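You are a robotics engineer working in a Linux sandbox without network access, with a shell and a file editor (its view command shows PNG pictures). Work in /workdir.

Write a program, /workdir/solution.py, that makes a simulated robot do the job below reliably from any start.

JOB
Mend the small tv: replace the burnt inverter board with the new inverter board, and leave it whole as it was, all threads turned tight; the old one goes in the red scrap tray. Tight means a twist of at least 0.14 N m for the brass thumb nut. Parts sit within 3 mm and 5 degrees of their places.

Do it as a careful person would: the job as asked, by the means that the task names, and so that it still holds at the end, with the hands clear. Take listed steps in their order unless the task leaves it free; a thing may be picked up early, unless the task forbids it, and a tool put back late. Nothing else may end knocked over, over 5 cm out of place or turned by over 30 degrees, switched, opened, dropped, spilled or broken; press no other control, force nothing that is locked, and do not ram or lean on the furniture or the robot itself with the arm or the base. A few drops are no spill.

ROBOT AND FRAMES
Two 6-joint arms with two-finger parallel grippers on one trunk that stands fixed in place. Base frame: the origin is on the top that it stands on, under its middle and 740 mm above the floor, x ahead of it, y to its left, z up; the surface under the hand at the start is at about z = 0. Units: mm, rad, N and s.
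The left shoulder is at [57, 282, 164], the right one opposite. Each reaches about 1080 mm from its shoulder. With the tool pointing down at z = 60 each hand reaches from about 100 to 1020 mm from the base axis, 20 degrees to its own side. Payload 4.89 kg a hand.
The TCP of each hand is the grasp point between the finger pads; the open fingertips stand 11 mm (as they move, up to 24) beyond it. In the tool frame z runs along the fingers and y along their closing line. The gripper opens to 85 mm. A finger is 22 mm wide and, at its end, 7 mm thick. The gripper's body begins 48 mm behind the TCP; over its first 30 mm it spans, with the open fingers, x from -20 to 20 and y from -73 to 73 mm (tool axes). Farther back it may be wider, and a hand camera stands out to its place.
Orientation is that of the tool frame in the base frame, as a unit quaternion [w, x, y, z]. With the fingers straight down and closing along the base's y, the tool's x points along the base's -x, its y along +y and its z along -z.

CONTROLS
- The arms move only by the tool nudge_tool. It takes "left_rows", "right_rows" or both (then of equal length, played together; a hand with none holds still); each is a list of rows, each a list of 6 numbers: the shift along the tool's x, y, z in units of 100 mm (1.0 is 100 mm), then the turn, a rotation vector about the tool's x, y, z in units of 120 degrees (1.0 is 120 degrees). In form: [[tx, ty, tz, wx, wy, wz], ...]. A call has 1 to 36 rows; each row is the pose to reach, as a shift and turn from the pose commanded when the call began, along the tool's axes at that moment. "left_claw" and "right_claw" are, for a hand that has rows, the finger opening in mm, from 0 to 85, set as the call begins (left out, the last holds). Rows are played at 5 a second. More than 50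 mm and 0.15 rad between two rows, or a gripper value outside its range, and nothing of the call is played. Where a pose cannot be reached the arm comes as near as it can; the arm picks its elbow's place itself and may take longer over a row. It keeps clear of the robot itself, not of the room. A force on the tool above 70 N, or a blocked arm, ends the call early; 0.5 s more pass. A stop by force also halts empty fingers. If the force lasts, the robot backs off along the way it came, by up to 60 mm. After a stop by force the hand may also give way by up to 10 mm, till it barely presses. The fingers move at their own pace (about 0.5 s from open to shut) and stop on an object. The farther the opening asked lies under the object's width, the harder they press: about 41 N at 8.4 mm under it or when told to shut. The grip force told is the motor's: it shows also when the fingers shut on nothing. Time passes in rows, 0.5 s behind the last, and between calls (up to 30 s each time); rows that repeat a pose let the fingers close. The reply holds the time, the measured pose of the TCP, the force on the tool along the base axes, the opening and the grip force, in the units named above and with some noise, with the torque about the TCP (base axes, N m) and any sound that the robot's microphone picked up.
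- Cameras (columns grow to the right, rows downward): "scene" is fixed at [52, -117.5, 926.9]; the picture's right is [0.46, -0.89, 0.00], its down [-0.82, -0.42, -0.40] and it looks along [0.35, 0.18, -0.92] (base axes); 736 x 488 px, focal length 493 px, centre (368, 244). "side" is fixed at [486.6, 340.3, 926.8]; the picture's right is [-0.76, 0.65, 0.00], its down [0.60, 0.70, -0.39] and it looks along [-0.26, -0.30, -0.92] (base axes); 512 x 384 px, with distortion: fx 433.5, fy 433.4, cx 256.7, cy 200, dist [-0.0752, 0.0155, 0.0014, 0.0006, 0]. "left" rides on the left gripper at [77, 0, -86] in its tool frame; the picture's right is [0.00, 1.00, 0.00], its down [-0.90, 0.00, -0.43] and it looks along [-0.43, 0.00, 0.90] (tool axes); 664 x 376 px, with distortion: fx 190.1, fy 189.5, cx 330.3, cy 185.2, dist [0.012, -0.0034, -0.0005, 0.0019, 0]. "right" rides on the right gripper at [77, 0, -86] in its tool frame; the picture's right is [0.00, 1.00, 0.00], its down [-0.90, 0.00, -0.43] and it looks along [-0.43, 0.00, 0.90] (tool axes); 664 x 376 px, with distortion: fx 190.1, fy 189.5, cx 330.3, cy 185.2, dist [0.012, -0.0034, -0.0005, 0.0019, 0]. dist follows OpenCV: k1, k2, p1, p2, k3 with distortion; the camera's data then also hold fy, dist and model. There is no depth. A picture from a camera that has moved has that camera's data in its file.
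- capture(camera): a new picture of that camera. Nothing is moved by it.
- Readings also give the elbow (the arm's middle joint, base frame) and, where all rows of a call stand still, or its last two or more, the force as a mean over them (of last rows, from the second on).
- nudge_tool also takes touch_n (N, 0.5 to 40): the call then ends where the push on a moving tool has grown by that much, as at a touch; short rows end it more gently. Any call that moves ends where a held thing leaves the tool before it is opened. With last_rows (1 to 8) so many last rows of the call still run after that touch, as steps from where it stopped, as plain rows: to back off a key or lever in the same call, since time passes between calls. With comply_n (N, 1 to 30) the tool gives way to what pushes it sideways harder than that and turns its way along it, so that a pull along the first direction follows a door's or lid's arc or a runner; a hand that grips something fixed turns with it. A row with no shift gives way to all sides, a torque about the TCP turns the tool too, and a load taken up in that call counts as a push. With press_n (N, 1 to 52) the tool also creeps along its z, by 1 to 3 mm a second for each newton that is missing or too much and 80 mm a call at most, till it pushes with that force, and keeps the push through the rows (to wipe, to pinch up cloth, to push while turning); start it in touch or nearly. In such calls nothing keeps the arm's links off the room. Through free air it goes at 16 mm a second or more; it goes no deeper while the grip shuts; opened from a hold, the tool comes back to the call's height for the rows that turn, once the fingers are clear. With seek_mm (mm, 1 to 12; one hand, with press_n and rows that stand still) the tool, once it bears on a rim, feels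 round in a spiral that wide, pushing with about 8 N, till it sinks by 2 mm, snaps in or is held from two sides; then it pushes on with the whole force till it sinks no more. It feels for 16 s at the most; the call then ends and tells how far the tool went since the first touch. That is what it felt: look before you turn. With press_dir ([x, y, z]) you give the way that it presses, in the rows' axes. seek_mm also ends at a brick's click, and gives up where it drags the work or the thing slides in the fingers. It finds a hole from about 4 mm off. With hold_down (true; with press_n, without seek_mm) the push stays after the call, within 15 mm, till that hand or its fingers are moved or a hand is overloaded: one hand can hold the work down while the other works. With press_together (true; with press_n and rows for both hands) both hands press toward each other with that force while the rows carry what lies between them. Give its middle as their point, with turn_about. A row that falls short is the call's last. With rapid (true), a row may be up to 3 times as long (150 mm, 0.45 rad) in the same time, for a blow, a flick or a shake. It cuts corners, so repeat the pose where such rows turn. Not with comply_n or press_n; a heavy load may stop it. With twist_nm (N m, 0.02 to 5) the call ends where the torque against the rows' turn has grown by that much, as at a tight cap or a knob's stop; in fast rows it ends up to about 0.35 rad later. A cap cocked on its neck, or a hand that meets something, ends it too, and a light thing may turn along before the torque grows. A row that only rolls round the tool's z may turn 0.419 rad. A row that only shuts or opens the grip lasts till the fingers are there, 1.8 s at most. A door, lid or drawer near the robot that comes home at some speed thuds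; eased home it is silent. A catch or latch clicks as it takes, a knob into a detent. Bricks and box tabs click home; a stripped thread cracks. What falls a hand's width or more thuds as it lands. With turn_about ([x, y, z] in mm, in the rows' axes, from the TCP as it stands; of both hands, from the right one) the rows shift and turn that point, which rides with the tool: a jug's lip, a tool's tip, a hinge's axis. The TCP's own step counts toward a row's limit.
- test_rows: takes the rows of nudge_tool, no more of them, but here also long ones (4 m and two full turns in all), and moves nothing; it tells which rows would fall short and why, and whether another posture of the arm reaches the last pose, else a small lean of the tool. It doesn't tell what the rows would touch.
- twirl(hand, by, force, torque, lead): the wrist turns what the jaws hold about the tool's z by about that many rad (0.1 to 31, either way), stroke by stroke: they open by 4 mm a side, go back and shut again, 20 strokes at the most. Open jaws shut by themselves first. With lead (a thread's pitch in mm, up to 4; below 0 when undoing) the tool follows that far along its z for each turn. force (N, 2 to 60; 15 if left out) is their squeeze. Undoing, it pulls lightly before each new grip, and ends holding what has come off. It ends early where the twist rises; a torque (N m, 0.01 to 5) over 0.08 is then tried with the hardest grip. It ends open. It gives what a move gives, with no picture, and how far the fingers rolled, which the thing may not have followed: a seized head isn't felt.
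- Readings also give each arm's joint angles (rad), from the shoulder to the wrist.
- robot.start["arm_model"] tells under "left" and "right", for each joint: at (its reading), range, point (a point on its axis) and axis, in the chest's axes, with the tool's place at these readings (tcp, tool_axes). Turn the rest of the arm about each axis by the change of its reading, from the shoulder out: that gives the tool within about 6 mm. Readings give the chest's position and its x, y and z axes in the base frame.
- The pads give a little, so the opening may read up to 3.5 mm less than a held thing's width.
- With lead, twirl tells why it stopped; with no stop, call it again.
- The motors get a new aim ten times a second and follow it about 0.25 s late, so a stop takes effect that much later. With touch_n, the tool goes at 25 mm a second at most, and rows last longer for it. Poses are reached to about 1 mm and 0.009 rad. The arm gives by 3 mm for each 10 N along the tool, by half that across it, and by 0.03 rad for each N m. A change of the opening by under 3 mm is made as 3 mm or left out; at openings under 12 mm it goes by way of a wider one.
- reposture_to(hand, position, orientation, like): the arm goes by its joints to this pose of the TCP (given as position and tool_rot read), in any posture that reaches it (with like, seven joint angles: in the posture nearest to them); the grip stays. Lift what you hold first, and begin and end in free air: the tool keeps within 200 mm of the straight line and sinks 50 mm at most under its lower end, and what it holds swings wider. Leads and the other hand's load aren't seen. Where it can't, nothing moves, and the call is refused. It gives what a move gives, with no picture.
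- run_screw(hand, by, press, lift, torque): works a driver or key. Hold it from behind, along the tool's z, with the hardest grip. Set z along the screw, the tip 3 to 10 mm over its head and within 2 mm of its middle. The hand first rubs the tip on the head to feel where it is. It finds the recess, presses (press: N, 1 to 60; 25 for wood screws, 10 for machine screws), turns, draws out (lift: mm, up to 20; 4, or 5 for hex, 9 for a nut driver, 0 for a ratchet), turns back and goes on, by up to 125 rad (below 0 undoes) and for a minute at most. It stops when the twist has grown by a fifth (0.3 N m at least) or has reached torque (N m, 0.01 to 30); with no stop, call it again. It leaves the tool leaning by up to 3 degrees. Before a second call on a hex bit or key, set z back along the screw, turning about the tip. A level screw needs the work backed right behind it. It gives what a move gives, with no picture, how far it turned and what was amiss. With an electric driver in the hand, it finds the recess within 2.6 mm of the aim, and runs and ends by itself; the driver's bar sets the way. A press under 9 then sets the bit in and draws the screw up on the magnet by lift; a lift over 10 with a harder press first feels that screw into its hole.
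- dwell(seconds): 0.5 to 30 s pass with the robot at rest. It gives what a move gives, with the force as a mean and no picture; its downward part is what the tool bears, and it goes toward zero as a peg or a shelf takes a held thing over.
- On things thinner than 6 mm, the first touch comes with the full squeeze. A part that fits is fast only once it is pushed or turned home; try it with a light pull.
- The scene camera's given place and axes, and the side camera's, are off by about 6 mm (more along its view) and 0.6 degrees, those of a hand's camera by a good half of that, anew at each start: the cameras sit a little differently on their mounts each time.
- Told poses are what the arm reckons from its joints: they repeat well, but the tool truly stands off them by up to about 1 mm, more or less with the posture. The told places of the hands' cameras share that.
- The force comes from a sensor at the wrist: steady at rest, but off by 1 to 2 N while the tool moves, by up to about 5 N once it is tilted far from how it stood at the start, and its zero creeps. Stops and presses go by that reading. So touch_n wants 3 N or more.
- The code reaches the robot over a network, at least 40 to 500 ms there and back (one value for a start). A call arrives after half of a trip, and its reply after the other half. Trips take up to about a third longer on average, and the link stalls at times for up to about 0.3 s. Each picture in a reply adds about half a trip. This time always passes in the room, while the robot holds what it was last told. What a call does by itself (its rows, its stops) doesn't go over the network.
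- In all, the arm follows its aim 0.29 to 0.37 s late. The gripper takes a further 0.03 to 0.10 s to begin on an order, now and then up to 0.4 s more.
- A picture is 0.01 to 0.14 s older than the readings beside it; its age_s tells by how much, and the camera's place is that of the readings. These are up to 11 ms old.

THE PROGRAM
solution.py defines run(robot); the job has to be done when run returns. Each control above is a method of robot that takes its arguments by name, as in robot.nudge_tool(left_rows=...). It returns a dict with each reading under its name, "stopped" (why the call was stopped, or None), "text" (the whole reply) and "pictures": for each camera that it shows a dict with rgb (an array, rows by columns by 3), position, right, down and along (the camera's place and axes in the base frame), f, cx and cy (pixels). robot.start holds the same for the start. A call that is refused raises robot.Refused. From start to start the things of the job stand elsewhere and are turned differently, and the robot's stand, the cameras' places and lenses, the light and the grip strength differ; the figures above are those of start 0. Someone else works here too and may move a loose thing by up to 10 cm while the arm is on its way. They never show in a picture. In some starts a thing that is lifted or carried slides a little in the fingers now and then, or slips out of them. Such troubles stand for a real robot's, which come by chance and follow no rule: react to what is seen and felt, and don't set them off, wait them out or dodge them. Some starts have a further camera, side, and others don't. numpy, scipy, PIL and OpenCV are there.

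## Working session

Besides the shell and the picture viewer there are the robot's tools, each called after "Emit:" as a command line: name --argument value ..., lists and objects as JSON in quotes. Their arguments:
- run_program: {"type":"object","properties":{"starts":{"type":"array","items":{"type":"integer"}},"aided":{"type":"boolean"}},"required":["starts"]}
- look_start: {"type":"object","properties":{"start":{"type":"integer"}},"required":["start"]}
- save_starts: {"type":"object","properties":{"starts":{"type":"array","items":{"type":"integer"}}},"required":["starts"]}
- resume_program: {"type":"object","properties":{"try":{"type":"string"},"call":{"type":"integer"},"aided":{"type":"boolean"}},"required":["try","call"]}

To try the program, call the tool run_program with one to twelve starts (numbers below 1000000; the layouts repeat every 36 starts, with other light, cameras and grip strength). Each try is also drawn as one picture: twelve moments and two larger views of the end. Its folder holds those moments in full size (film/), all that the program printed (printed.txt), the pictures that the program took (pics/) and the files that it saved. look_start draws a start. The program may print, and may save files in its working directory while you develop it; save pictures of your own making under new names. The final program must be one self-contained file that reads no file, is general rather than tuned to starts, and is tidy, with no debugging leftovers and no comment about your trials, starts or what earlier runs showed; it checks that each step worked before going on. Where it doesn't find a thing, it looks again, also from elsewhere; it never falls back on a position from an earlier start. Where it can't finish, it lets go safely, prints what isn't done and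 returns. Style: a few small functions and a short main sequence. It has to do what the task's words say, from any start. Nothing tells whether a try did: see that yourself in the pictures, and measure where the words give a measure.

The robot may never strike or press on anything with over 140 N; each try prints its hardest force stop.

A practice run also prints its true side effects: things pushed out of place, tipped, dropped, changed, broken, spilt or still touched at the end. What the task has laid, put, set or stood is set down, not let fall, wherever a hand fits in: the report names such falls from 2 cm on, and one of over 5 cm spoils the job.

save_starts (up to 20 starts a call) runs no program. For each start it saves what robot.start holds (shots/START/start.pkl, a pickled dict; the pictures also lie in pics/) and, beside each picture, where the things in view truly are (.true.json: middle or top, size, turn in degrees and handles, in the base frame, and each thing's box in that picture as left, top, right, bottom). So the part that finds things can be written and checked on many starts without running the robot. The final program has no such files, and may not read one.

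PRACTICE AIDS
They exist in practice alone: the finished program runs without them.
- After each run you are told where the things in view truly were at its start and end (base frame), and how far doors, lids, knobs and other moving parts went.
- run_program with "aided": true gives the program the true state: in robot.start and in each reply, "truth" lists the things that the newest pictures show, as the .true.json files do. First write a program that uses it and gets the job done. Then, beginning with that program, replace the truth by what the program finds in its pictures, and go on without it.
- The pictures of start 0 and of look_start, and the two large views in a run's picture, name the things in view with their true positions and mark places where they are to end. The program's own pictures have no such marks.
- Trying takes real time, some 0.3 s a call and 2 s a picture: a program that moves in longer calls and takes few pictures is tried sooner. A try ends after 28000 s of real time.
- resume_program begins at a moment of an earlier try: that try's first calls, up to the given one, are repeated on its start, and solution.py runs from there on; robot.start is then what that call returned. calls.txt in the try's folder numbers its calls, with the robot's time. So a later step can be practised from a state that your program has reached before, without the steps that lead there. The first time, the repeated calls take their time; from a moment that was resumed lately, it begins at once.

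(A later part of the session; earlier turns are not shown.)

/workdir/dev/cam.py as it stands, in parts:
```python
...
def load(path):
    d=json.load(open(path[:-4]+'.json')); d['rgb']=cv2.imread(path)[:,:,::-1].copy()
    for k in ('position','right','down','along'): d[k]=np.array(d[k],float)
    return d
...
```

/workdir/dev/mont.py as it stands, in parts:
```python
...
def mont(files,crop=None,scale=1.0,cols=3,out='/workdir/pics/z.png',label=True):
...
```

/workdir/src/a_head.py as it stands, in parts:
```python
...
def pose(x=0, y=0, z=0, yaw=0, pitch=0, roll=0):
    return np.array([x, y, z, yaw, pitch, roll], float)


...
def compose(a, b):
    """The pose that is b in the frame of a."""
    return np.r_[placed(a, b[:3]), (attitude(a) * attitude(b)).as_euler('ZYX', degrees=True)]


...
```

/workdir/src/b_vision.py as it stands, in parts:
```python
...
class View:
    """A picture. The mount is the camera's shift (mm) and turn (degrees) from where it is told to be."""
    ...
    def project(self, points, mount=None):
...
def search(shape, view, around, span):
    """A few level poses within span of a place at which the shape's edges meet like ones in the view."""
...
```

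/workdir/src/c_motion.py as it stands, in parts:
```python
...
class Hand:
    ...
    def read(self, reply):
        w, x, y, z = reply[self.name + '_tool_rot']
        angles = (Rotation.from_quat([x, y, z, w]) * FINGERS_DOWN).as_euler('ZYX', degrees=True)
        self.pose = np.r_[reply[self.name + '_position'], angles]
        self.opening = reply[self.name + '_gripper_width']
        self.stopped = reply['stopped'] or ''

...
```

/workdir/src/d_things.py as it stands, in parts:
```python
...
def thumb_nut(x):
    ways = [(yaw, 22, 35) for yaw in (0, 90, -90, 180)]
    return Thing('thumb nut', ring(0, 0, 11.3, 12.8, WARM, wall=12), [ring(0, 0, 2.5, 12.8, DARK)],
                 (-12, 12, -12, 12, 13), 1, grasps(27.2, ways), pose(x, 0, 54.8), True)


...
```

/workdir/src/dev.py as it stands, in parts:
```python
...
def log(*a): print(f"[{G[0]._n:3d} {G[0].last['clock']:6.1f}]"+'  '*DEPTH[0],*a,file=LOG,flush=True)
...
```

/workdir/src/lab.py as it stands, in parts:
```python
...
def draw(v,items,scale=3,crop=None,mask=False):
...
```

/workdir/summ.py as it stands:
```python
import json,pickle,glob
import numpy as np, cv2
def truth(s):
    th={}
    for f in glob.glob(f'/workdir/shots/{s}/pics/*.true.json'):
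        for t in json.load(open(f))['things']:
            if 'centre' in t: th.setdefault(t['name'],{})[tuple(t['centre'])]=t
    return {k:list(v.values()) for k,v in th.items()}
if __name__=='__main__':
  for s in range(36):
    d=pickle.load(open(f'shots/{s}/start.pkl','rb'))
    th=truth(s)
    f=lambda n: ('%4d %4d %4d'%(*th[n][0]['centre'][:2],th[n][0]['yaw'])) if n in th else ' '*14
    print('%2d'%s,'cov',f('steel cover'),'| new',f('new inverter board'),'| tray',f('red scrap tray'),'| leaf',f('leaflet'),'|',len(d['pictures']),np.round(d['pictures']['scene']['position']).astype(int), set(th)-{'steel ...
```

```bash
cd /workdir/runs; cut -c1-260 018_start25/log.txt
```

```text
[  0    0.0] prepare 
[  6   10.0]   look -> hand [329.9 299.6 400.4   0.    0.    0. ] 
[  8   13.5]   look -> hand [249.4  -0.  379.7 -59.8   0.   -0.2] 
[ 10   18.6]   look -> hand [ 130.4  119.7  380.3 -170.2    0.    -0.1] 
[ 13   28.6]   look -> hand [330.  300.1 399.5 140.1  -0.3  -0.2] 
[ 13   28.6]   spot -> True TV[ 193.5 -132.4    0.   -90.4    0.     0. ] true [245.0, -128.0, 32.0] -90.0 tilt 0 agree 0.74
[ 13   28.6]   spot -> True scrap tray[390.3 252.3   0.   88.5   0.    0. ] true [392.0, 251.0, 13.0] -92.0 tilt 0 agree 0.75
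[ 13   28.6]   spot -> True new board[ 165.9  204.9    0.  -167.1    0.     0. ] true [170.0, 206.0, 7.0] -167.0 tilt 0 agree 0.94
[ 13   28.6]   calibrate 
[ 15   34.6]     look -> hand [ 192.9 -132.6  199.8   71.4   -0.1    0.3] 
[ 17   36.3]     look -> hand [ 194.1 -132.4  130.4   71.4    0.1   -0.2] 
[ 19   40.0]     look -> hand [ 194.  -132.3  130.5  -18.5   -0.    -0.2] 
[ 21   43.8]     look -> hand [ 194.  -132.4  130.3 -108.6   -0.2    0. ] 
[ 23   47.6]     look -> hand [ 193.4 -132.2  130.   161.4   -0.1   -0.1] 
[ 25   51.7]     look -> hand [ 193.5 -132.3  109.8  -90.2   -0.1    0.1] 
[ 25   51.7]     spot -> True TV[ 195.1 -128.6    0.   -90.3    0.     0. ] true [245.0, -128.0, 32.0] -90.0 tilt 0 agree 0.92
[ 25   51.7]   calibrate -> True mount [-3.02, -2.96, 5.96, -0.35, 0.17, 0.1]
[ 25   51.7] bring thumb nut[195.4 -76.6  54.8 -90.3   0.    0. ] on_table 
[ 27   51.7]   choose_grasp -> G[ 0.   0.  27.2  0.   0.   0. ] on_table
[ 27   51.7]   pick thumb nut[195.4 -76.6  54.8 -90.3   0.    0. ] G[ 0.   0.  27.2  0.   0.   0. ] 
[ 29   54.8]     look -> hand [195.  -76.7 109.9 -90.2   0.1   0.1] 
[ 29   54.8]     spot -> True TV[ 195.2 -128.3    0.   -90.3    0.     0. ] true [245.0, -128.0, 32.0] -90.0 tilt 0 agree 0.91
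[ 31   58.6]     feel -> 82.0 True at [195.3 -76.2  82.3 -90.2   0.1   0.1] F [0.4, -0.2, 0.4] 
[ 31   58.6]     unscrew 
[ 32  125.6]       twirl -> {'by': -20, 'lead': -0.8, 'force': 35} rolled 15.708 at [195.1 -75.7  84.3  89.2   0.3   0.3] open 34.4 
[ 33  199.3]       twirl -> {'by': -20, 'lead': -0.8, 'force': 35} rolled 15.708 at [195.1 -75.5  86.   89.   -0.   -0.6] open 34.4 
[ 34  243.8]       twirl -> {'by': -20, 'lead': -0.8, 'force': 35} rolled 9.425 at [194.8 -76.1  91.7  88.9  -0.1  -0.2] open 22.0 it has come off its thread and is still held
[ 35  244.8]     set_opening -> 12 22.0
[ 36  246.5]     feel -> 110.0 True at [194.8 -76.  109.8  88.9  -0.2  -0.2] F [0.4, -0.5, -0.4] 
[ 36  246.5]   put thumb nut[195.4 -76.3  54.8 -90.3   0.    0. ] on_table 
[ 39  252.6]     look -> hand [204.4  85.3 109.7 -46.1   0.1  -0. ] held thumb nut[208.9  80.9  77.4 -46.1   0.1  -0. ] G[-6.3 -0.2 32.3  0.  -0.  -0. ] true [205.0, 85.0, 90.0] -46.0 tilt 1
[ 39  252.6]     hover -> [201.   89.7  32.3 -46.1  -0.   -0. ]
[ 41  259.1]     feel -> 28.3 True at [200.8  89.3  28.2 -45.9   0.1  -0. ] F [0.4, -0.8, 0.1] 
[ 41  259.1]     !! put Trouble the thumb nut did not come to rest at its place
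[ 41  259.1]   recover 
[ 42  260.2]     set_opening -> 12 22.0
[ 43  262.0]   put thumb nut[208.9  80.9  77.4 -46.1   0.1  -0. ] on_table 
[ 46  264.3]     look -> hand [267.3  90.8 110.3 -38.8  -0.1   0.3] held thumb nut[272.2  86.9  78.  -38.8  -0.1   0.3] G[-6.2  0.1 32.3  0.   0.   0. ] true [268.0, 91.0, 90.0] -39.0 tilt 1
[ 46  264.3]     hover -> [267.5  90.9  32.3 -38.7   0.    0. ]
[ 48  270.8]     feel -> 28.3 True at [267.7  90.5  28.5 -38.8  -0.1   0.3] F [0.2, -0.8, 0.6] 
[ 48  270.8]     !! put Trouble the thumb nut did not come to rest at its place
[ 48  270.8]   recover 
[ 49  272.0]     set_opening -> 12 22.0
[ 50  273.8]   put thumb nut[272.2  86.9  78.  -38.8  -0.1   0.3] on_table 
[ 53  276.1]     look -> hand [337.5  86.8 109.5 -33.1   0.1  -0.4] held thumb nut[343.   82.7  75.8 -33.1   0.1  -0.4] G[-6.9  0.2 33.7  0.   0.   0. ] true [338.0, 87.0, 89.0] -33.0 tilt 1
[ 53  276.1]     hover -> [337.1  86.9  33.7 -33.2   0.    0. ]
[ 55  282.5]     feel -> 29.7 True at [337.2  86.8  30.3 -33.1   0.    0.1] F [0.5, -0.4, 0.2] 
[ 56  283.8]     set_opening -> 35 35.3
[ 57  285.6] bring thumb nut[ 194.9 -180.3   54.8  -90.3    0.     0. ] on_table 
[ 59  285.6]   choose_grasp -> G[ 0.   0.  27.2  0.   0.   0. ] on_table
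[ 59  285.6]   pick thumb nut[ 194.9 -180.3   54.8  -90.3    0.     0. ] G[ 0.   0.  27.2  0.   0.   0. ] 
[ 61  290.4]     look -> hand [ 194.  -179.8  110.6  -90.5   -0.    -0.2] 
[ 61  290.4]     spot -> True TV[ 194.7 -128.3    0.   -90.3    0.     0. ] true [245.0, -128.0, 32.0] -90.0 tilt 0 agree 0.95
[ 63  294.2]     feel -> 82.0 True at [ 194.2 -180.1   82.5  -90.4   -0.2   -0.1] F [0.2, -0.6, 0.6] 
[ 63  294.2]     unscrew 
[ 64  359.9]       twirl -> {'by': -20, 'lead': -0.8, 'force': 35} rolled 15.708 at [ 193.9 -179.1   84.7   89.4    0.1   -0.4] open 34.4 
[ 65  433.5]       twirl -> {'by': -20, 'lead': -0.8, 'force': 35} rolled 15.708 at [ 193.8 -178.8   85.8   89.4   -0.5    0. ] open 34.4 
[ 66  478.1]       twirl -> {'by': -20, 'lead': -0.8, 'force': 35} rolled 9.425 at [ 194.2 -179.5   91.9   89.4   -0.2    0.2] open 22.0 it has come off its thread and is still held
[ 67  479.3]     set_opening -> 12 22.0
[ 68  480.9]     feel -> 110.0 True at [ 194.  -179.5  110.3   89.4   -0.2    0.2] F [0.2, -0.7, -0.4] 
[ 68  480.9]   put thumb nut[ 194.4 -180.3   54.8  -90.3    0.     0. ] on_table 
[ 71  487.6]     look -> hand [126.1  91.9 110.6 -55.9   0.1  -0.1] held thumb nut[129.6  86.6  77.  -55.9   0.1  -0.1] G[-6.4  0.1 33.6 -0.   0.   0. ] true [126.0, 92.0, 90.0] -56.0 tilt 1
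[ 71  487.6]     hover -> [123.3  97.1  33.6 -56.2   0.    0. ]
[ 73  494.1]     feel -> 29.6 True at [123.2  96.6  29.9 -55.9   0.   -0.2] F [0.0, -0.2, 0.3] 
[ 73  494.1]     !! put Trouble the thumb nut did not come to rest at its place
[ 73  494.1]   recover 
[ 74  495.1]     set_opening -> 12 22.0
[ 75  497.0]   put thumb nut[129.6  86.6  77.  -55.9   0.1  -0.1] on_table 
[ 78  499.6]     look -> hand [269.4 166.1 110.3 -27.8  -0.2   0.1] held thumb nut[275.5 162.8  76.3 -27.8  -0.2   0.1] G[-6.8  0.1 34.1 -0.  -0.  -0. ] true [270.0, 166.0, 90.0] -28.0 tilt 1
[ 78  499.6]     hover -> [269.4 166.7  34.1 -27.7  -0.   -0. ]
[ 80  506.2]     feel -> 30.1 True at [269.5 166.3  30.7 -27.8  -0.2   0.1] F [0.3, -0.3, 0.2] 
[ 81  507.5]     set_opening -> 35 35.3
[ 82  509.1] bring steel cover[ 194.7 -128.3   53.6  -90.3    0.     0. ] on_table 
[ 84  509.1]   choose_grasp -> G[ 0.  0. 24.  0.  0.  0.] on_table
[ 84  509.1]   pick steel cover[ 194.7 -128.3   53.6  -90.3    0.     0. ] G[ 0.  0. 24.  0.  0.  0.] 
[ 86  513.5]     look -> hand [ 193.9 -128.3  109.4  -90.4    0.4   -0.2] 
[ 86  513.5]     spot -> True TV[ 194.5 -128.2    0.   -90.4    0.     0. ] true [244.0, -128.0, 32.0] -91.0 tilt 0 agree 0.94
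[ 88  517.5]     feel -> 77.6 True at [ 194.2 -128.    77.   -90.5    0.1   -0.2] F [0.0, -0.6, 0.4] 
[ 89  518.7]     set_opening -> 40 49.9
[ 90  521.0]     feel -> 110.0 True at [ 194.  -127.9  109.8  -90.5    0.1   -0.1] F [-0.2, -0.2, -0.6] 
[ 90  521.0]   put steel cover[ 194.5 -128.2   53.6  -90.4    0.     0. ] on_table 
[ 94  530.4]     look -> hand [520.1 266.  109.7  86.5  -0.1  -0.1] held steel cover[520.1 264.7  84.9  86.6  -0.4  -0.1] G[ 1.4  0.1 24.8 -0.1  0.3 -0. ] true [520.0, 265.0, 91.0] 86.0 tilt 1
[ 94  530.4]     hover -> [520.  267.5  24.8  86.6   0.3  -0. ]
[ 96  537.5]     feel -> 20.8 False at [520.4 267.4  23.8  86.5   0.3   0.3] F [0.2, -0.6, 1.4] stopped in row 23 (left hand): the force on the tool changed by as muc
[ 97  538.7]     set_opening -> 68 67.9
[ 98  540.6] bring insulating frame[ 194.5 -128.2   38.6  -90.4    0.     0. ] on_table 
[100  540.6]   choose_grasp -> G[ 0.   0.  24.5  0.   0.   0. ] on_table
[100  540.6]   pick insulating frame[ 194.5 -128.2   38.6  -90.4    0.     0. ] G[ 0.   0.  24.5  0.   0.   0. ] 
[102  548.6]     look -> hand [ 194.4 -128.2  110.1  -90.3    0.     0.2] 
[102  548.6]     spot -> True TV[ 194.5 -128.3    0.   -90.4    0.     0. ] true [244.0, -128.0, 32.0] -91.0 tilt 0 agree 0.94
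[104  553.0]     feel -> 63.1 True at [ 194.7 -128.3   63.3  -90.3    0.     0.2] F [-0.1, -0.2, 0.5] 
[105  554.3]     set_opening -> 40 49.9
[106  557.1]     feel -> 110.0 True at [ 194.5 -127.9  109.9  -90.3    0.     0.2] F [0.0, -0.2, -0.3] 
[106  557.1]   put insulating frame[ 194.5 -128.3   38.6  -90.4    0.     0. ] on_table 
[110  567.9]     look -> hand [614.  266.2 109.5  87.2   0.2   0.1] held insulating frame[613.7 264.5  83.6  87.1   0.2   0.1] G[ 1.6 -0.1 25.9  0.2  0.1 -0. ] true [614.0, 265.0, 92.0] 87.0 tilt 1
[110  567.9]     hover -> [614.3 268.   25.9  87.5   0.1  -0. ]
[112  575.7]     feel -> 21.9 False at [615.2 267.7  25.1  87.2   0.2  -0. ] F [0.4, -0.6, 1.2] stopped in row 22 (left hand): the force on the tool changed by as muc
[113  577.0]     set_opening -> 68 67.6
[114  578.8] bring burnt board[ 194.5 -128.3   37.   -90.4    0.     0. ] in_tray 
[116  578.8]   choose_grasp -> G[ 0.   0.  27.5  0.   0.   0. ] in_tray
[116  578.8]   pick burnt board[ 194.5 -128.3   37.   -90.4    0.     0. ] G[ 0.   0.  27.5  0.   0.   0. ] 
[118  587.3]     look -> hand [ 194.4 -129.5  109.5  -90.2    0.3    0.2] 
[118  587.3]     spot -> True TV[ 194.6 -128.     0.   -90.4    0.     0. ] true [244.0, -128.0, 32.0] -91.0 tilt 0 agree 0.94
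[120  591.8]     feel -> 64.5 True at [ 195.8 -128.5   63.7  -90.    -0.     0.2] F [-0.4, -0.3, 0.4] 
[121  593.0]     set_opening -> 16 26.0
[122  595.9]     feel -> 110.0 True at [ 195.5 -128.6  110.4  -90.4    0.     0. ] F [-0.2, -0.1, -1.0] 
[122  595.9]   put burnt board[ 194.6 -128.    37.   -90.4    0.     0. ] in_tray 
[125  603.6]     look -> hand [391.3 251.7 109.5  88.5  -0.2   0. ] held burnt board[391.2 249.4  82.6  88.3  -0.1   0. ] G[ 2.3 -0.  26.9  0.3 -0.1  0. ] true [391.0, 250.0, 90.0] 88.0 tilt 1
[125  603.6]     spot -> True scrap tray[392.2 250.4   0.   88.2   0.    0. ] true [392.0, 251.0, 13.0] -92.0 tilt 0 agree 0.93
[125  603.6]     hover -> [392.2 252.7  30.9  88.4  -0.1   0. ]
[127  610.5]     feel -> 26.9 False at [392.8 252.3  31.   88.5  -0.2   0. ] F [0.3, -0.4, 1.6] stopped in row 21 (left hand): the force on the tool changed by as muc
[128  611.8]     set_opening -> 40 39.7
[129  613.4] bring new board[ 165.9  204.9    0.  -167.1    0.     0. ] on_studs 
[137  613.4]   choose_grasp -> G[ -5.5   0.   29.9 180.   20.    0. ] on_table
[137  613.4]   pick new board[ 165.9  204.9    0.  -167.1    0.     0. ] G[ -5.5   0.   29.9 180.   20.    0. ] 
[139  618.8]     look -> hand [171.3 206.3 110.1  12.8  20.1  -0.2] 
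[139  618.8]     spot -> True new board[ 169.8  205.7    0.  -167.     0.     0. ] true [170.0, 206.0, 7.0] -167.0 tilt 0 agree 0.87
[141  624.7]     feel -> 29.9 True at [175.5 207.5  30.4  12.8  20.2  -0.1] F [-0.2, 0.2, 1.0] 
[142  625.9]     set_opening -> 16 26.0
[143  629.9]     feel -> 110.0 True at [175.  207.5 109.8  12.8  20.   -0.1] F [-0.2, 0.5, -0.2] 
[143  629.9]   put new board[ 169.8  205.7    0.  -167.     0.     0. ] on_table 
[146  634.8]     look -> hand [ 185.3  155.9  109.6 -127.6   20.    -0. ] held new board[188.9 159.5  78.9  52.4  -0.3   0. ] G[ -4.9   0.7  30.7 180.   19.7   0. ] true [189.0, 160.0, 87.0] 52.0 tilt 0
[146  634.8]     hover -> [ 185.9  157.    30.7 -127.5   19.7    0. ]
[148  641.5]     feel -> 26.7 False at [ 186.2  157.3   30.2 -127.5   20.1    0. ] F [0.0, -1.0, 1.2] stopped in row 21 (left hand): the force on the tool changed by as muc
[149  642.8]     set_opening -> 40 40.0
[152  644.4]   choose_grasp -> G[ 0.   0.  27.5  0.   0.   0. ] on_studs
[152  644.4]   pick new board[189.9 160.9  -0.5  52.5  -0.4  -0. ] G[ 0.   0.  27.5  0.   0.   0. ] 
[154  650.2]     look -> hand [190.2 160.6 109.8  52.7  -0.4   0.1] 
[154  650.2]     spot -> True new board[189.9 160.7   0.   52.4   0.    0. ] true [190.0, 162.0, 7.0] 52.0 tilt 0 agree 0.91
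[156  656.1]     feel -> 27.5 True at [189.8 160.8  27.6  52.6   0.2  -0.1] F [0.1, 0.2, 0.9] 
[157  657.4]     set_opening -> 16 26.0
[158  661.6]     feel -> 110.0 True at [189.4 161.1 110.2  52.6   0.2  -0.1] F [0.3, -0.3, -0.8] 
[158  661.6]   put new board[189.9 160.7   0.   52.4   0.    0. ] on_studs 
[161  667.6]     look -> hand [ 193.5 -128.3  109.6  -90.3    0.2    0.1] held new board[ 193.8 -128.9   81.8  -89.9   -0.3    0.1] G[-0.4 -0.2 27.8 -0.4  0.5 -0. ] true [194.0, -129.0, 89.0] -90.0 tilt 0
[161  667.6]     spot -> True TV[ 194.4 -127.8    0.   -90.4    0.     0. ] true [244.0, -128.0, 32.0] -91.0 tilt 0 agree 0.93
[161  667.6]     hover -> [ 194.2 -127.4   64.8  -90.8    0.5   -0. ]
[163  673.1]     feel -> 60.8 False at [ 193.7 -127.4   64.5  -90.6    0.2    0.1] F [0.0, -0.4, 1.2] stopped in row 13 (left hand): the force on the tool changed by as muc
[164  674.4]     set_opening -> 40 39.7
[165  675.8] bring insulating frame[615.  266.   -0.8  87.1   0.1  -0. ] on_studs 
[167  675.8]   choose_grasp -> G[ 0.   0.  24.5  0.   0.   0. ] on_studs
[167  675.8]   pick insulating frame[615.  266.   -0.8  87.1   0.1  -0. ] G[ 0.   0.  24.5  0.   0.   0. ] 
[169  685.1]     look -> hand [614.4 265.9 112.2  87.   -0.2  -0.2] 
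[169  685.1]     spot -> True insulating frame[615.2 265.3   0.   87.2   0.    0. ] true [615.0, 267.0, 8.0] 87.0 tilt 0 agree 0.89
[171  692.2]     feel -> 24.5 True at [614.8 265.3  25.8  87.   -0.2  -0.2] F [0.2, -0.3, 0.5] 
[172  693.8]     set_opening -> 40 49.9
[173  698.3]     feel -> 110.0 True at [614.9 264.5 110.7  87.   -0.2  -0.2] F [-0.1, -0.3, -0.4] 
[173  698.3]   put insulating frame[615.2 265.3   0.   87.2   0.    0. ] on_studs 
[177  708.1]     look -> hand [ 195.2 -128.7  110.1  -90.3   -0.1   -0.2] held insulating frame[ 195.3 -131.3   84.1  -90.1    0.    -0.2] G[-2.6 -0.2 26.  -0.2 -0.1  0. ] true [195.0, -130.0, 92.0] -90.0 tilt 0
[177  708.1]     spot -> True TV[ 194.5 -128.1    0.   -90.4    0.     0. ] true [244.0, -128.0, 32.0] -91.0 tilt 0 agree 0.95
[177  708.1]     hover -> [ 194.4 -125.5   64.6  -90.6   -0.1    0. ]
[179  712.3]     feel -> 60.6 False at [ 194.9 -126.1   88.5  -90.3   -0.1   -0.2] F [-0.4, 0.4, -0.2] stopped in row 8 (left hand): the force on the tool changed by as much
[180  719.6]     nudge {'press_n': 6, 'seek_mm': 3} [ 193.4 -124.4   63.4  -90.6   -0.4    0.2] clock: 719.6 | left_position: [193.4, -124.4, 63.4] | left_tool_rot: [0.004, 0.711, 0.704, -0.001] | left_force: [0.7, -1.9, 1.4] | left_mean force: [-0.1, 0.12, 4.
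[181  720.9]     feel -> 60.6 False at [ 193.4 -124.4   63.3  -90.6   -0.3    0.3] F [0.4, -1.0, 1.4] stopped in row 1 (left hand): the force on the tool changed by as much
[182  722.1]     set_opening -> 68 67.6
[183  723.5] bring steel cover[520.2 266.   -1.   86.6   0.    0.3] on_studs 
[185  723.5]   choose_grasp -> G[ 0.  0. 24.  0.  0.  0.] on_studs
[185  723.5]   pick steel cover[520.2 266.   -1.   86.6   0.    0.3] G[ 0.  0. 24.  0.  0.  0.] 
[187  731.4]     look -> hand [519.6 266.4 110.6  86.9  -0.3   0.7] 
[187  731.4]     spot -> True steel cover[520.2 265.6   0.   86.7   0.    0. ] true [520.0, 266.0, 6.0] 86.0 tilt 0 agree 0.88
[189  737.4]     feel -> 24.0 True at [520.  266.2  25.   86.8   0.2  -0. ] F [0.6, 0.0, 0.9] 
[190  738.6]     set_opening -> 40 49.9
[191  743.1]     feel -> 110.0 True at [518.9 266.1 110.3  86.8   0.2  -0. ] F [0.0, -0.1, -0.4] 
[191  743.1]   put steel cover[520.2 265.6   0.   86.7   0.    0. ] on_studs 
[195  752.5]     look -> hand [ 194.1 -128.   109.   -90.2    0.4    0.2] held steel cover[ 194.2 -127.7   84.3  -90.2    0.7    0.2] G[-0.   0.  24.7  0.  -0.3 -0. ] true [194.0, -128.0, 89.0] -90.0 tilt 0
[195  752.5]     spot -> True TV[ 194.4 -128.     0.   -90.4    0.     0. ] true [244.0, -128.0, 32.0] -91.0 tilt 0 agree 0.94
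[195  752.5]     hover -> [ 194.4 -128.    78.3  -90.3   -0.3   -0. ]
[197  757.0]     feel -> 74.3 False at [ 194.8 -128.3   78.5  -90.2   -0.1   -0.1] F [-0.3, -0.4, 1.4] stopped in row 9 (left hand): the force on the tool changed by as much
[198  758.2]     set_opening -> 68 67.9
[199  759.5] bring thumb nut[342.9  82.9  -3.4 -33.1   0.    0.1] on_studs 
[201  759.5]   choose_grasp -> G[ 0.   0.  27.2  0.   0.   0. ] on_studs
[201  759.5]   pick thumb nut[342.9  82.9  -3.4 -33.1   0.    0.1] G[ 0.   0.  27.2  0.   0.   0. ] 
[203  764.1]     look -> hand [343.6  82.4 109.4 -32.9   0.1   0.3] 
[203  764.1]     spot -> True thumb nut[338.6  86.3   0.  -33.2   0.    0. ] true [339.0, 87.0, 7.0] -34.0 tilt 0 agree 0.70
[205  769.8]     feel -> 27.2 True at [338.9  86.1  27.5 -33.5  -0.2   0.1] F [0.1, -0.2, 0.8] 
[206  771.0]     set_opening -> 12 22.3
[207  775.3]     feel -> 110.0 True at [338.7  86.5 109.8 -33.4  -0.1  -0.2] F [0.6, -0.7, -0.5] 
[207  775.3]   put thumb nut[338.6  86.3   0.  -33.2   0.    0. ] on_studs 
[210  779.9]     look -> hand [194.6 -76.1 109.9 -90.6  -0.2  -0.2] held thumb nut[194.3 -80.8  77.4 -90.6  -0.2  -0.2] G[-4.7  0.2 32.5 -0.   0.  -0. ] true [194.0, -75.0, 89.0] -91.0 tilt 2
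[210  779.9]     spot -> True TV[ 194.4 -128.1    0.   -90.4    0.     0. ] true [244.0, -128.0, 32.0] -91.0 tilt 0 agree 0.91
[210  779.9]     hover -> [195.  -71.5  92.1 -90.4   0.   -0. ]
[212  783.7]     feel -> 88.1 False at [194.8 -71.6  91.2 -90.5  -0.2  -0.2] F [0.1, 0.0, 1.5] stopped in row 6 (left hand): the force on the tool changed by as much
[213  784.9]     set_opening -> 35 35.3
[214  786.0] tighten thumb nut[194.5 -76.3  58.7 -90.5  -0.2  -0.2] 
[216  787.1]   look -> hand [194.2 -76.  110.1 -90.5  -0.2   0. ] 
[216  787.1]   spot -> True TV[ 194.4 -128.1    0.   -90.4    0.     0. ] true [244.0, -128.0, 32.0] -91.0 tilt 0 agree 0.90
[218  790.5]   feel -> 86.8 True at [194.8 -75.8  86.7 -90.5  -0.2  -0.2] F [0.1, -0.3, 0.7] 
[219  791.5]   feel -> 86.8 True at [194.9 -75.9  86.9 -90.5  -0.2  -0.2] F [-0.2, -0.2, 0.8] 
[220  793.2]   twirl -> {'by': 16, 'lead': 0.8, 'force': 25, 'torque': 0.25} rolled 0.0 at [194.9 -75.8  88.2 -90.5   0.2   0.2] open 0.0 the grip shut on nothing
[221  794.3]   feel -> 86.8 True at [194.9 -75.8  88.2 -90.5   0.2   0.2] F [0.4, 0.7, 3.7] 
[222  796.6]   twirl -> {'by': 16, 'lead': 0.8, 'force': 25, 'torque': 0.25} rolled 0.0 at [194.9 -75.8  88.2 -90.5   0.2   0.2] open 0.0 the jaws are shut, and hold nothing
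[223  797.6]   feel -> 86.8 True at [194.9 -75.8  88.2 -90.5   0.2   0.2] F [0.1, 0.5, 3.4] 
[224  800.0]   twirl -> {'by': 16, 'lead': 0.8, 'force': 25, 'torque': 0.25} rolled 0.0 at [194.9 -75.8  88.2 -90.5   0.2   0.2] open 0.0 the jaws are shut, and hold nothing
[225  801.0]   feel -> 86.8 True at [194.9 -75.8  88.2 -90.5   0.2   0.2] F [0.2, 0.3, 3.4] 
[226  803.4]   twirl -> {'by': 16, 'lead': 0.8, 'force': 25, 'torque': 0.25} rolled 0.0 at [194.6 -74.5  88.2 -90.5   0.2   0.2] open 0.0 the jaws are shut, and hold nothing
[227  804.7]   feel -> 86.8 False at [194.6 -74.5  88.2 -90.5   0.2   0.2] F [0.3, -0.5, 0.9] stopped in row 1 (left hand): the force on the tool changed by as much
[228  807.0]   twirl -> {'by': 16, 'lead': 0.8, 'force': 25, 'torque': 0.21} rolled 0.0 at [194.6 -74.5  88.2 -90.5   0.2   0.2] open 0.0 the jaws are shut, and hold nothing
[229  808.1]   feel -> 86.8 True at [194.6 -74.5  88.2 -90.5   0.2   0.2] F [-0.3, 0.3, 3.4] 
[230  810.4]   twirl -> {'by': 16, 'lead': 0.8, 'force': 25, 'torque': 0.18} rolled 0.0 at [194.6 -74.5  88.2 -90.5   0.2   0.2] open 0.0 the jaws are shut, and hold nothing
[230  810.4]   !! tighten Trouble a thumb nut does not get tight
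```

```bash
cd /workdir/runs; cut -c1-260 018_start0/log.txt | head -50;  cut -c1-260 018_start21/log.txt | sed -n 10,40p
```

```text
[  0    0.0] prepare 
[  6    8.5]   look -> hand [330.  300.4 400.4   0.   -0.1  -0.1] 
[  8   11.6]   look -> hand [249.2  -0.1 379.8 -60.    0.1  -0.2] 
[ 10   16.4]   look -> hand [ 130.   120.5  380.2 -169.9   -0.1   -0.5] 
[ 13   25.9]   look -> hand [330.4 299.5 400.3 139.8   0.1   0.1] 
[ 13   25.9]   spot -> True TV[269.6 -46.2   0.  -98.9   0.    0. ] true [320.0, -55.0, 32.0] -98.0 tilt 0 agree 0.87
[ 13   25.9]   spot -> True scrap tray[386.8 283.9   0.   87.2   0.    0. ] true [386.0, 283.0, 13.0] 88.0 tilt 0 agree 0.79
[ 13   25.9]   spot -> True new board[106.9 140.5   0.   30.6   0.    0. ] true [108.0, 137.0, 7.0] 31.0 tilt 0 agree 0.87
[ 13   25.9]   calibrate 
[ 15   31.4]     look -> hand [269.4 -45.8 199.4  83.5  -0.3  -0.1] 
[ 17   32.7]     look -> hand [269.9 -45.4 129.4  83.5  -0.2  -0.2] 
[ 19   36.1]     look -> hand [270.  -46.1 130.5  -6.3  -0.    0. ] 
[ 21   39.4]     look -> hand [269.9 -46.1 130.2 -96.3  -0.1  -0.1] 
[ 23   42.7]     look -> hand [269.7 -46.2 130.  173.6  -0.1  -0.1] 
[ 25   45.9]     look -> hand [269.9 -46.2 109.7 -98.8  -0.1  -0.2] 
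[ 25   45.9]     spot -> True TV[270.5 -48.7   0.  -98.8   0.    0. ] true [320.0, -55.0, 32.0] -98.0 tilt 0 agree 0.92
[ 25   45.9]   calibrate -> True mount [-1.13, -1.01, 3.84, 0.17, -0.28, -0.11]
[ 25   45.9] bring thumb nut[278.5   2.7  54.8 -98.8   0.    0. ] on_table 
[ 27   45.9]   choose_grasp -> G[ 0.   0.  27.2  0.   0.   0. ] on_table
[ 27   45.9]   pick thumb nut[278.5   2.7  54.8 -98.8   0.    0. ] G[ 0.   0.  27.2  0.   0.   0. ] 
[ 29   47.9]     look -> hand [278.3   2.8 109.6 -98.8   0.3  -0. ] 
[ 29   47.9]     spot -> True TV[270.3 -48.4   0.  -98.8   0.    0. ] true [320.0, -55.0, 32.0] -98.0 tilt 0 agree 0.90
[ 31   51.2]     feel -> 82.0 True at [277.9   3.3  81.7 -98.8   0.3  -0. ] F [0.0, 0.3, -0.1] 
[ 31   51.2]     unscrew 
[ 32  117.4]       twirl -> {'by': -20, 'lead': -0.8, 'force': 35} rolled 16.057 at [277.2   4.1  83.3 101.2  -0.3  -0.6] open 34.3 
[ 33  180.1]       twirl -> {'by': -20, 'lead': -0.8, 'force': 35} rolled 12.566 at [276.8   4.1  84.6 101.   -0.5  -0. ] open 33.9 
[ 34  225.0]       twirl -> {'by': -20, 'lead': -0.8, 'force': 35} rolled 9.425 at [276.5   4.1  90.2 101.   -0.4   0.3] open 22.0 it has come off its thread and is still held
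[ 35  225.9]     set_opening -> 12 22.0
[ 36  227.3]     feel -> 110.0 True at [276.4   4.4 110.5 101.   -0.4   0.3] F [0.0, -0.3, -0.5] 
[ 36  227.3]   put thumb nut[278.3   3.   54.8 -98.8   0.    0. ] on_table 
[ 39  233.1]     look -> hand [183.7  28.2 110.  -54.4  -0.1  -0.2] held thumb nut[187.2  23.5  78.9 -54.4  -0.1  -0.2] G[-5.8 -0.2 31.1 -0.   0.  -0. ] true [184.0, 28.0, 91.0] 126.0 tilt 1
[ 39  233.1]     hover -> [179.8  33.6  31.1 -54.5   0.   -0. ]
[ 41  239.1]     feel -> 27.1 True at [179.9  33.3  26.9 -54.4   0.   -0.2] F [-0.5, -0.2, -0.5] 
[ 41  239.1]     !! put Trouble the thumb nut did not come to rest at its place
[ 41  239.1]   recover 
[ 42  240.0]     set_opening -> 12 22.0
[ 43  241.7]   put thumb nut[187.2  23.5  78.9 -54.4  -0.1  -0.2] on_table 
[ 46  243.4]     look -> hand [162.3 -33.4 109.6 -61.3   0.3   0.2] held thumb nut[166.5 -39.8  76.5 -61.3   0.3   0.2] G[-7.8 -0.5 33.1  0.   0.  -0. ] true [163.0, -33.0, 91.0] 119.0 tilt 1
[ 46  243.4]     hover -> [161.5 -31.3  33.1 -61.3   0.   -0. ]
[ 48  249.4]     feel -> 29.1 True at [161.6 -31.5  29.1 -61.2  -0.1   0.2] F [0.2, -0.1, -0.6] 
[ 48  249.4]     !! put Trouble the thumb nut did not come to rest at its place
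[ 48  249.4]   recover 
[ 49  250.3]     set_opening -> 12 22.0
[ 50  252.0]   put thumb nut[166.5 -39.8  76.5 -61.3   0.3   0.2] on_table 
[ 53  254.6]     look -> hand [188.3 117.3 109.5 -44.    0.1   0.3] held thumb nut[194.1 112.4  76.4 -44.1   0.1   0.3] G[-7.7 -0.3 33.1  0.   0.  -0. ] true [189.0, 118.0, 91.0] 136.0 tilt 1
[ 53  254.6]     hover -> [187.8 117.9  33.1 -44.2   0.   -0. ]
[ 55  260.6]     feel -> 29.1 True at [188.4 118.   29.4 -44.    0.1   0.2] F [0.1, -0.3, -0.2] 
[ 55  260.6]     !! put Trouble the thumb nut did not come to rest at its place
[ 55  260.6]   recover 
[ 56  261.5]     set_opening -> 12 22.0
[ 15   33.1]     look -> hand [ 227.4 -147.8  199.8   73.7    0.     0.2] 
[ 17   34.5]     look -> hand [ 228.4 -147.6  130.4   73.7    0.1    0.2] 
[ 19   38.0]     look -> hand [ 227.9 -147.7  129.9  -16.1    0.1    0.1] 
[ 21   41.5]     look -> hand [ 227.8 -147.8  129.9 -106.1    0.1   -0.1] 
[ 23   45.0]     look -> hand [ 227.8 -148.   129.8  164.     0.1   -0.1] 
[ 25   50.1]     look -> hand [ 227.7 -147.7  110.1  -43.6    0.2   -0.1] 
[ 25   50.1]     spot -> True TV[ 229.1 -151.7    0.   -43.7    0.     0. ] true [263.0, -116.0, 32.0] -44.0 tilt 0 agree 0.95
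[ 25   50.1]   calibrate -> True mount [0.04, 0.47, -0.62, -0.17, -0.21, -0.12]
[ 25   50.1] bring thumb nut[ 191.5 -115.8   54.8  -43.7    0.     0. ] on_table 
[ 27   50.1]   choose_grasp -> G[ 0.   0.  27.2  0.   0.   0. ] on_table
[ 27   50.1]   pick thumb nut[ 191.5 -115.8   54.8  -43.7    0.     0. ] G[ 0.   0.  27.2  0.   0.   0. ] 
[ 29   52.6]     look -> hand [ 191.9 -115.3  109.8  -43.5   -0.3   -0. ] 
[ 29   52.6]     spot -> True TV[ 229.3 -151.8    0.   -43.6    0.     0. ] true [263.0, -116.0, 32.0] -44.0 tilt 0 agree 0.93
[ 31   56.0]     feel -> 82.0 True at [ 191.8 -115.9   81.8  -43.7   -0.1   -0.1] F [0.4, -0.2, -0.7] 
[ 31   56.0]     unscrew 
[ 32  121.1]       twirl -> {'by': -20, 'lead': -0.8, 'force': 35} rolled 14.835 at [ 190.7 -116.    83.8   86.    -0.7   -0.2] open 34.6 
[ 33  196.5]       twirl -> {'by': -20, 'lead': -0.8, 'force': 35} rolled 15.708 at [ 191.1 -116.6   86.    86.2   -0.5    0.6] open 34.6 
[ 34  241.3]       twirl -> {'by': -20, 'lead': -0.8, 'force': 35} rolled 9.425 at [ 190.6 -115.6   91.8   85.9   -0.2    0.3] open 22.1 it has come off its thread and is still held
[ 35  242.2]     set_opening -> 12 22.1
[ 36  243.8]     feel -> 110.0 True at [ 190.6 -115.3  109.9   85.9   -0.2    0.3] F [0.5, 0.2, -1.3] 
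[ 36  243.8]   put thumb nut[ 191.6 -115.9   54.8  -43.6    0.     0. ] on_table 
[ 39  249.5]     look -> hand [ 199.1 -261.   109.9  -67.7   -0.1    0.1] held thumb nut[ 201.6 -265.5   77.1  -67.7   -0.1    0.1] G[-5.  -0.5 32.8  0.   0.   0. ] true [199.0, -261.0, 90.0] -68.0 tilt 1
[ 39  249.5]     hover -> [ 196.2 -256.6   32.8  -68.     0.     0. ]
[ 41  255.7]     feel -> 28.8 True at [ 196.6 -256.6   28.8  -67.7   -0.1    0.1] F [0.5, 0.4, -0.9] 
[ 41  255.7]     !! put Trouble the thumb nut did not come to rest at its place
[ 41  255.7]   recover 
[ 42  256.7]     set_opening -> 12 22.1
[ 43  258.4]   put thumb nut[ 201.6 -265.5   77.1  -67.7   -0.1    0.1] on_table 
[ 46  260.1]     look -> hand [ 246.5 -306.9  109.4  -65.8    0.1   -0.1] held thumb nut[ 249.2 -311.4   76.1  -65.8    0.1   -0.1] G[-5.2 -0.6 33.3 -0.   0.   0. ] true [246.0, -307.0, 89.0] -66.0 tilt 1
[ 46  260.1]     hover -> [ 246.3 -306.4   33.3  -65.8    0.     0. ]
[ 48  266.3]     feel -> 29.3 True at [ 246.2 -306.7   29.1  -65.8   -0.1   -0.1] F [0.2, -0.3, -0.8] 
```

```bash
cd /workdir/src; ls ../runs/018_start25/pics | grep png | tr '\n' ' '; cat ../dev/cam.py | head -30; head -5 ../runs/018_start25/calls.txt | cut -c1-300
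```

```text
000_left.png 000_right.png 000_scene.png 000_side.png 007_left.png 010_left.png 013_left.png 017_left.png 020_left.png 022_left.png 025_left.png 027_left.png 030_left.png 032_left.png 037_left.png 051_left.png 059_left.png 067_left.png 076_left.png 089_left.png 096_left.png 105_left.png 113_left.png 122_left.png 131_left.png 139_left.png 147_left.png 161_left.png 169_left.png 177_left.png 185_left.png 193_left.png 202_left.png 212_left.png 221_left.png 229_left.png 236_left.png 242_left.png import numpy as np, cv2, json, pickle
def load(path):
    d=json.load(open(path[:-4]+'.json')); d['rgb']=cv2.imread(path)[:,:,::-1].copy()
    for k in ('position','right','down','along'): d[k]=np.array(d[k],float)
    return d
def proj(p,X):
    R=np.array([p['right'],p['down'],p['along']]); c=(X-p['position'])@R.T
    z=np.where(c[...,2]>1,c[...,2],np.nan); x=c[...,0]/z; y=c[...,1]/z
    k1,k2,p1,p2,k3=p.get('dist',[0]*5); r2=x*x+y*y; g=1+k1*r2+k2*r2*r2+k3*r2**3
    g=np.where(r2<5,g,np.nan)
    return np.stack([p['cx']+p['f']*(x*g+2*p1*x*y+p2*(r2+2*x*x)),p['cy']+p.get('fy',p['f'])*(y*g+p1*(r2+2*y*y)+2*p2*x*y)],-1)
def ortho(p,X):
    uv=np.nan_to_num(proj(p,X),nan=-9).astype(np.float32)
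    return cv2.remap(p['rgb'],uv[...,0],uv[...,1],cv2.INTER_CUBIC)
1 1.6 s nudge_tool
2 3.1 s nudge_tool
3 5.6 s nudge_tool
4 9.0 s nudge_tool
5 10.0 s nudge_tool
```

View /workdir/runs/018_start25/film.png

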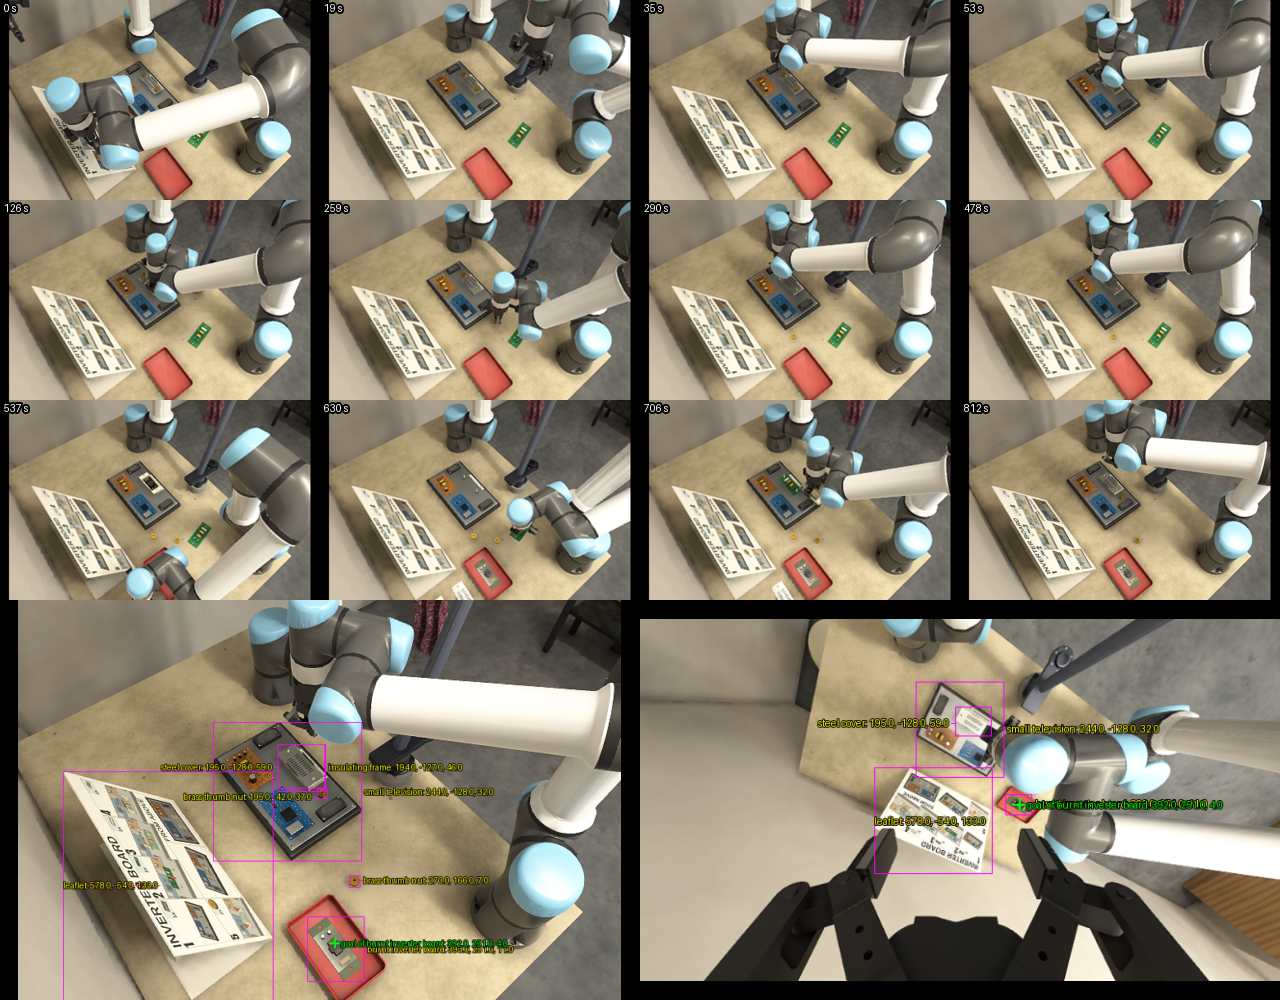

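```bash
cd /workdir/src; cat >> lab.py <<'EOF'

def looks(run):
    """(file, hand pose, log line, mount) per look of a dev run"""
    L=open(f'/workdir/runs/{run}/log.txt').read().split('\n')
    f=sorted(glob.glob(f'/workdir/runs/{run}/pics/*left.png'))[1:]
    m=[eval(l.split('mount ')[1]) for l in L if 'calibrate -> True' in l]
    ls=[l for l in L if 'look -> hand' in l]
    return [(x,arr(l,'hand '),l,np.array(m[-1] if m else [0]*6,float)) for x,l in zip(f,ls)]
def arr(l,key):
    return np.array(re.search(re.escape(key)+r'\[(.*?)\]',l)[1].replace(',',' ').split(),float)
EOF
cat > t6.py <<'EOF'
exec(open('lab.py').read())
K=looks('018_start25'); nut=thumb_nut(0); ims=[]
for i,(f,h,l,m) in enumerate(K): print(i,f[-12:],l[:150])
for i in (11,31,32):
    f,h,l,m=K[i]; v=View(load(f),m,22 if i!=31 else 35)
    p=compose(h,pose(0,0,-27.2)) if i!=31 else pose(338.6,86.3,0,-33)
    c=v.project(p[None,:3])[0].astype(int); crop=(c[0]-45,c[1]-45,c[0]+45,c[1]+40)
    ims+= [draw(v,[],6,crop), draw(v,[(nut.shape,p)],6,crop,True)]
mont(ims,cols=2,scale=.8)
EOF
python3 t6.py
```

```text
0 007_left.png [  6   10.0]   look -> hand [329.9 299.6 400.4   0.    0.    0. ] 
1 010_left.png [  8   13.5]   look -> hand [249.4  -0.  379.7 -59.8   0.   -0.2] 
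2 013_left.png [ 10   18.6]   look -> hand [ 130.4  119.7  380.3 -170.2    0.    -0.1] 
3 017_left.png [ 13   28.6]   look -> hand [330.  300.1 399.5 140.1  -0.3  -0.2] 
4 020_left.png [ 15   34.6]     look -> hand [ 192.9 -132.6  199.8   71.4   -0.1    0.3] 
5 022_left.png [ 17   36.3]     look -> hand [ 194.1 -132.4  130.4   71.4    0.1   -0.2] 
6 025_left.png [ 19   40.0]     look -> hand [ 194.  -132.3  130.5  -18.5   -0.    -0.2] 
7 027_left.png [ 21   43.8]     look -> hand [ 194.  -132.4  130.3 -108.6   -0.2    0. ] 
8 030_left.png [ 23   47.6]     look -> hand [ 193.4 -132.2  130.   161.4   -0.1   -0.1] 
9 032_left.png [ 25   51.7]     look -> hand [ 193.5 -132.3  109.8  -90.2   -0.1    0.1] 
10 037_left.png [ 29   54.8]     look -> hand [195.  -76.7 109.9 -90.2   0.1   0.1] 
11 051_left.png [ 39  252.6]     look -> hand [204.4  85.3 109.7 -46.1   0.1  -0. ] held thumb nut[208.9  80.9  77.4 -46.1   0.1  -0. ] G[-6.3 -0.2 32.3  0.  -0.  -0.
12 059_left.png [ 46  264.3]     look -> hand [267.3  90.8 110.3 -38.8  -0.1   0.3] held thumb nut[272.2  86.9  78.  -38.8  -0.1   0.3] G[-6.2  0.1 32.3  0.   0.   0.
13 067_left.png [ 53  276.1]     look -> hand [337.5  86.8 109.5 -33.1   0.1  -0.4] held thumb nut[343.   82.7  75.8 -33.1   0.1  -0.4] G[-6.9  0.2 33.7  0.   0.   0.
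14 076_left.png [ 61  290.4]     look -> hand [ 194.  -179.8  110.6  -90.5   -0.    -0.2] 
15 089_left.png [ 71  487.6]     look -> hand [126.1  91.9 110.6 -55.9   0.1  -0.1] held thumb nut[129.6  86.6  77.  -55.9   0.1  -0.1] G[-6.4  0.1 33.6 -0.   0.   0.
16 096_left.png [ 78  499.6]     look -> hand [269.4 166.1 110.3 -27.8  -0.2   0.1] held thumb nut[275.5 162.8  76.3 -27.8  -0.2   0.1] G[-6.8  0.1 34.1 -0.  -0.  -0.
17 105_left.png [ 86  513.5]     look -> hand [ 193.9 -128.3  109.4  -90.4    0.4   -0.2] 
18 113_left.png [ 94  530.4]     look -> hand [520.1 266.  109.7  86.5  -0.1  -0.1] held steel cover[520.1 264.7  84.9  86.6  -0.4  -0.1] G[ 1.4  0.1 24.8 -0.1  0.3 -
19 122_left.png [102  548.6]     look -> hand [ 194.4 -128.2  110.1  -90.3    0.     0.2] 
20 131_left.png [110  567.9]     look -> hand [614.  266.2 109.5  87.2   0.2   0.1] held insulating frame[613.7 264.5  83.6  87.1   0.2   0.1] G[ 1.6 -0.1 25.9  0.2  
21 139_left.png [118  587.3]     look -> hand [ 194.4 -129.5  109.5  -90.2    0.3    0.2] 
22 147_left.png [125  603.6]     look -> hand [391.3 251.7 109.5  88.5  -0.2   0. ] held burnt board[391.2 249.4  82.6  88.3  -0.1   0. ] G[ 2.3 -0.  26.9  0.3 -0.1  
23 161_left.png [139  618.8]     look -> hand [171.3 206.3 110.1  12.8  20.1  -0.2] 
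24 169_left.png [146  634.8]     look -> hand [ 185.3  155.9  109.6 -127.6   20.    -0. ] held new board[188.9 159.5  78.9  52.4  -0.3   0. ] G[ -4.9   0.7  30.7 180.
25 177_left.png [154  650.2]     look -> hand [190.2 160.6 109.8  52.7  -0.4   0.1] 
26 185_left.png [161  667.6]     look -> hand [ 193.5 -128.3  109.6  -90.3    0.2    0.1] held new board[ 193.8 -128.9   81.8  -89.9   -0.3    0.1] G[-0.4 -0.2 27.8 -
27 193_left.png [169  685.1]     look -> hand [614.4 265.9 112.2  87.   -0.2  -0.2] 
28 202_left.png [177  708.1]     look -> hand [ 195.2 -128.7  110.1  -90.3   -0.1   -0.2] held insulating frame[ 195.3 -131.3   84.1  -90.1    0.    -0.2] G[-2.6 -0.2
29 212_left.png [187  731.4]     look -> hand [519.6 266.4 110.6  86.9  -0.3   0.7] 
30 221_left.png [195  752.5]     look -> hand [ 194.1 -128.   109.   -90.2    0.4    0.2] held steel cover[ 194.2 -127.7   84.3  -90.2    0.7    0.2] G[-0.   0.  24.7
31 229_left.png [203  764.1]     look -> hand [343.6  82.4 109.4 -32.9   0.1   0.3] 
32 236_left.png [210  779.9]     look -> hand [194.6 -76.1 109.9 -90.6  -0.2  -0.2] held thumb nut[194.3 -80.8  77.4 -90.6  -0.2  -0.2] G[-4.7  0.2 32.5 -0.   0.  -0.
33 242_left.png [216  787.1]   look -> hand [194.2 -76.  110.1 -90.5  -0.2   0. ] 
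```

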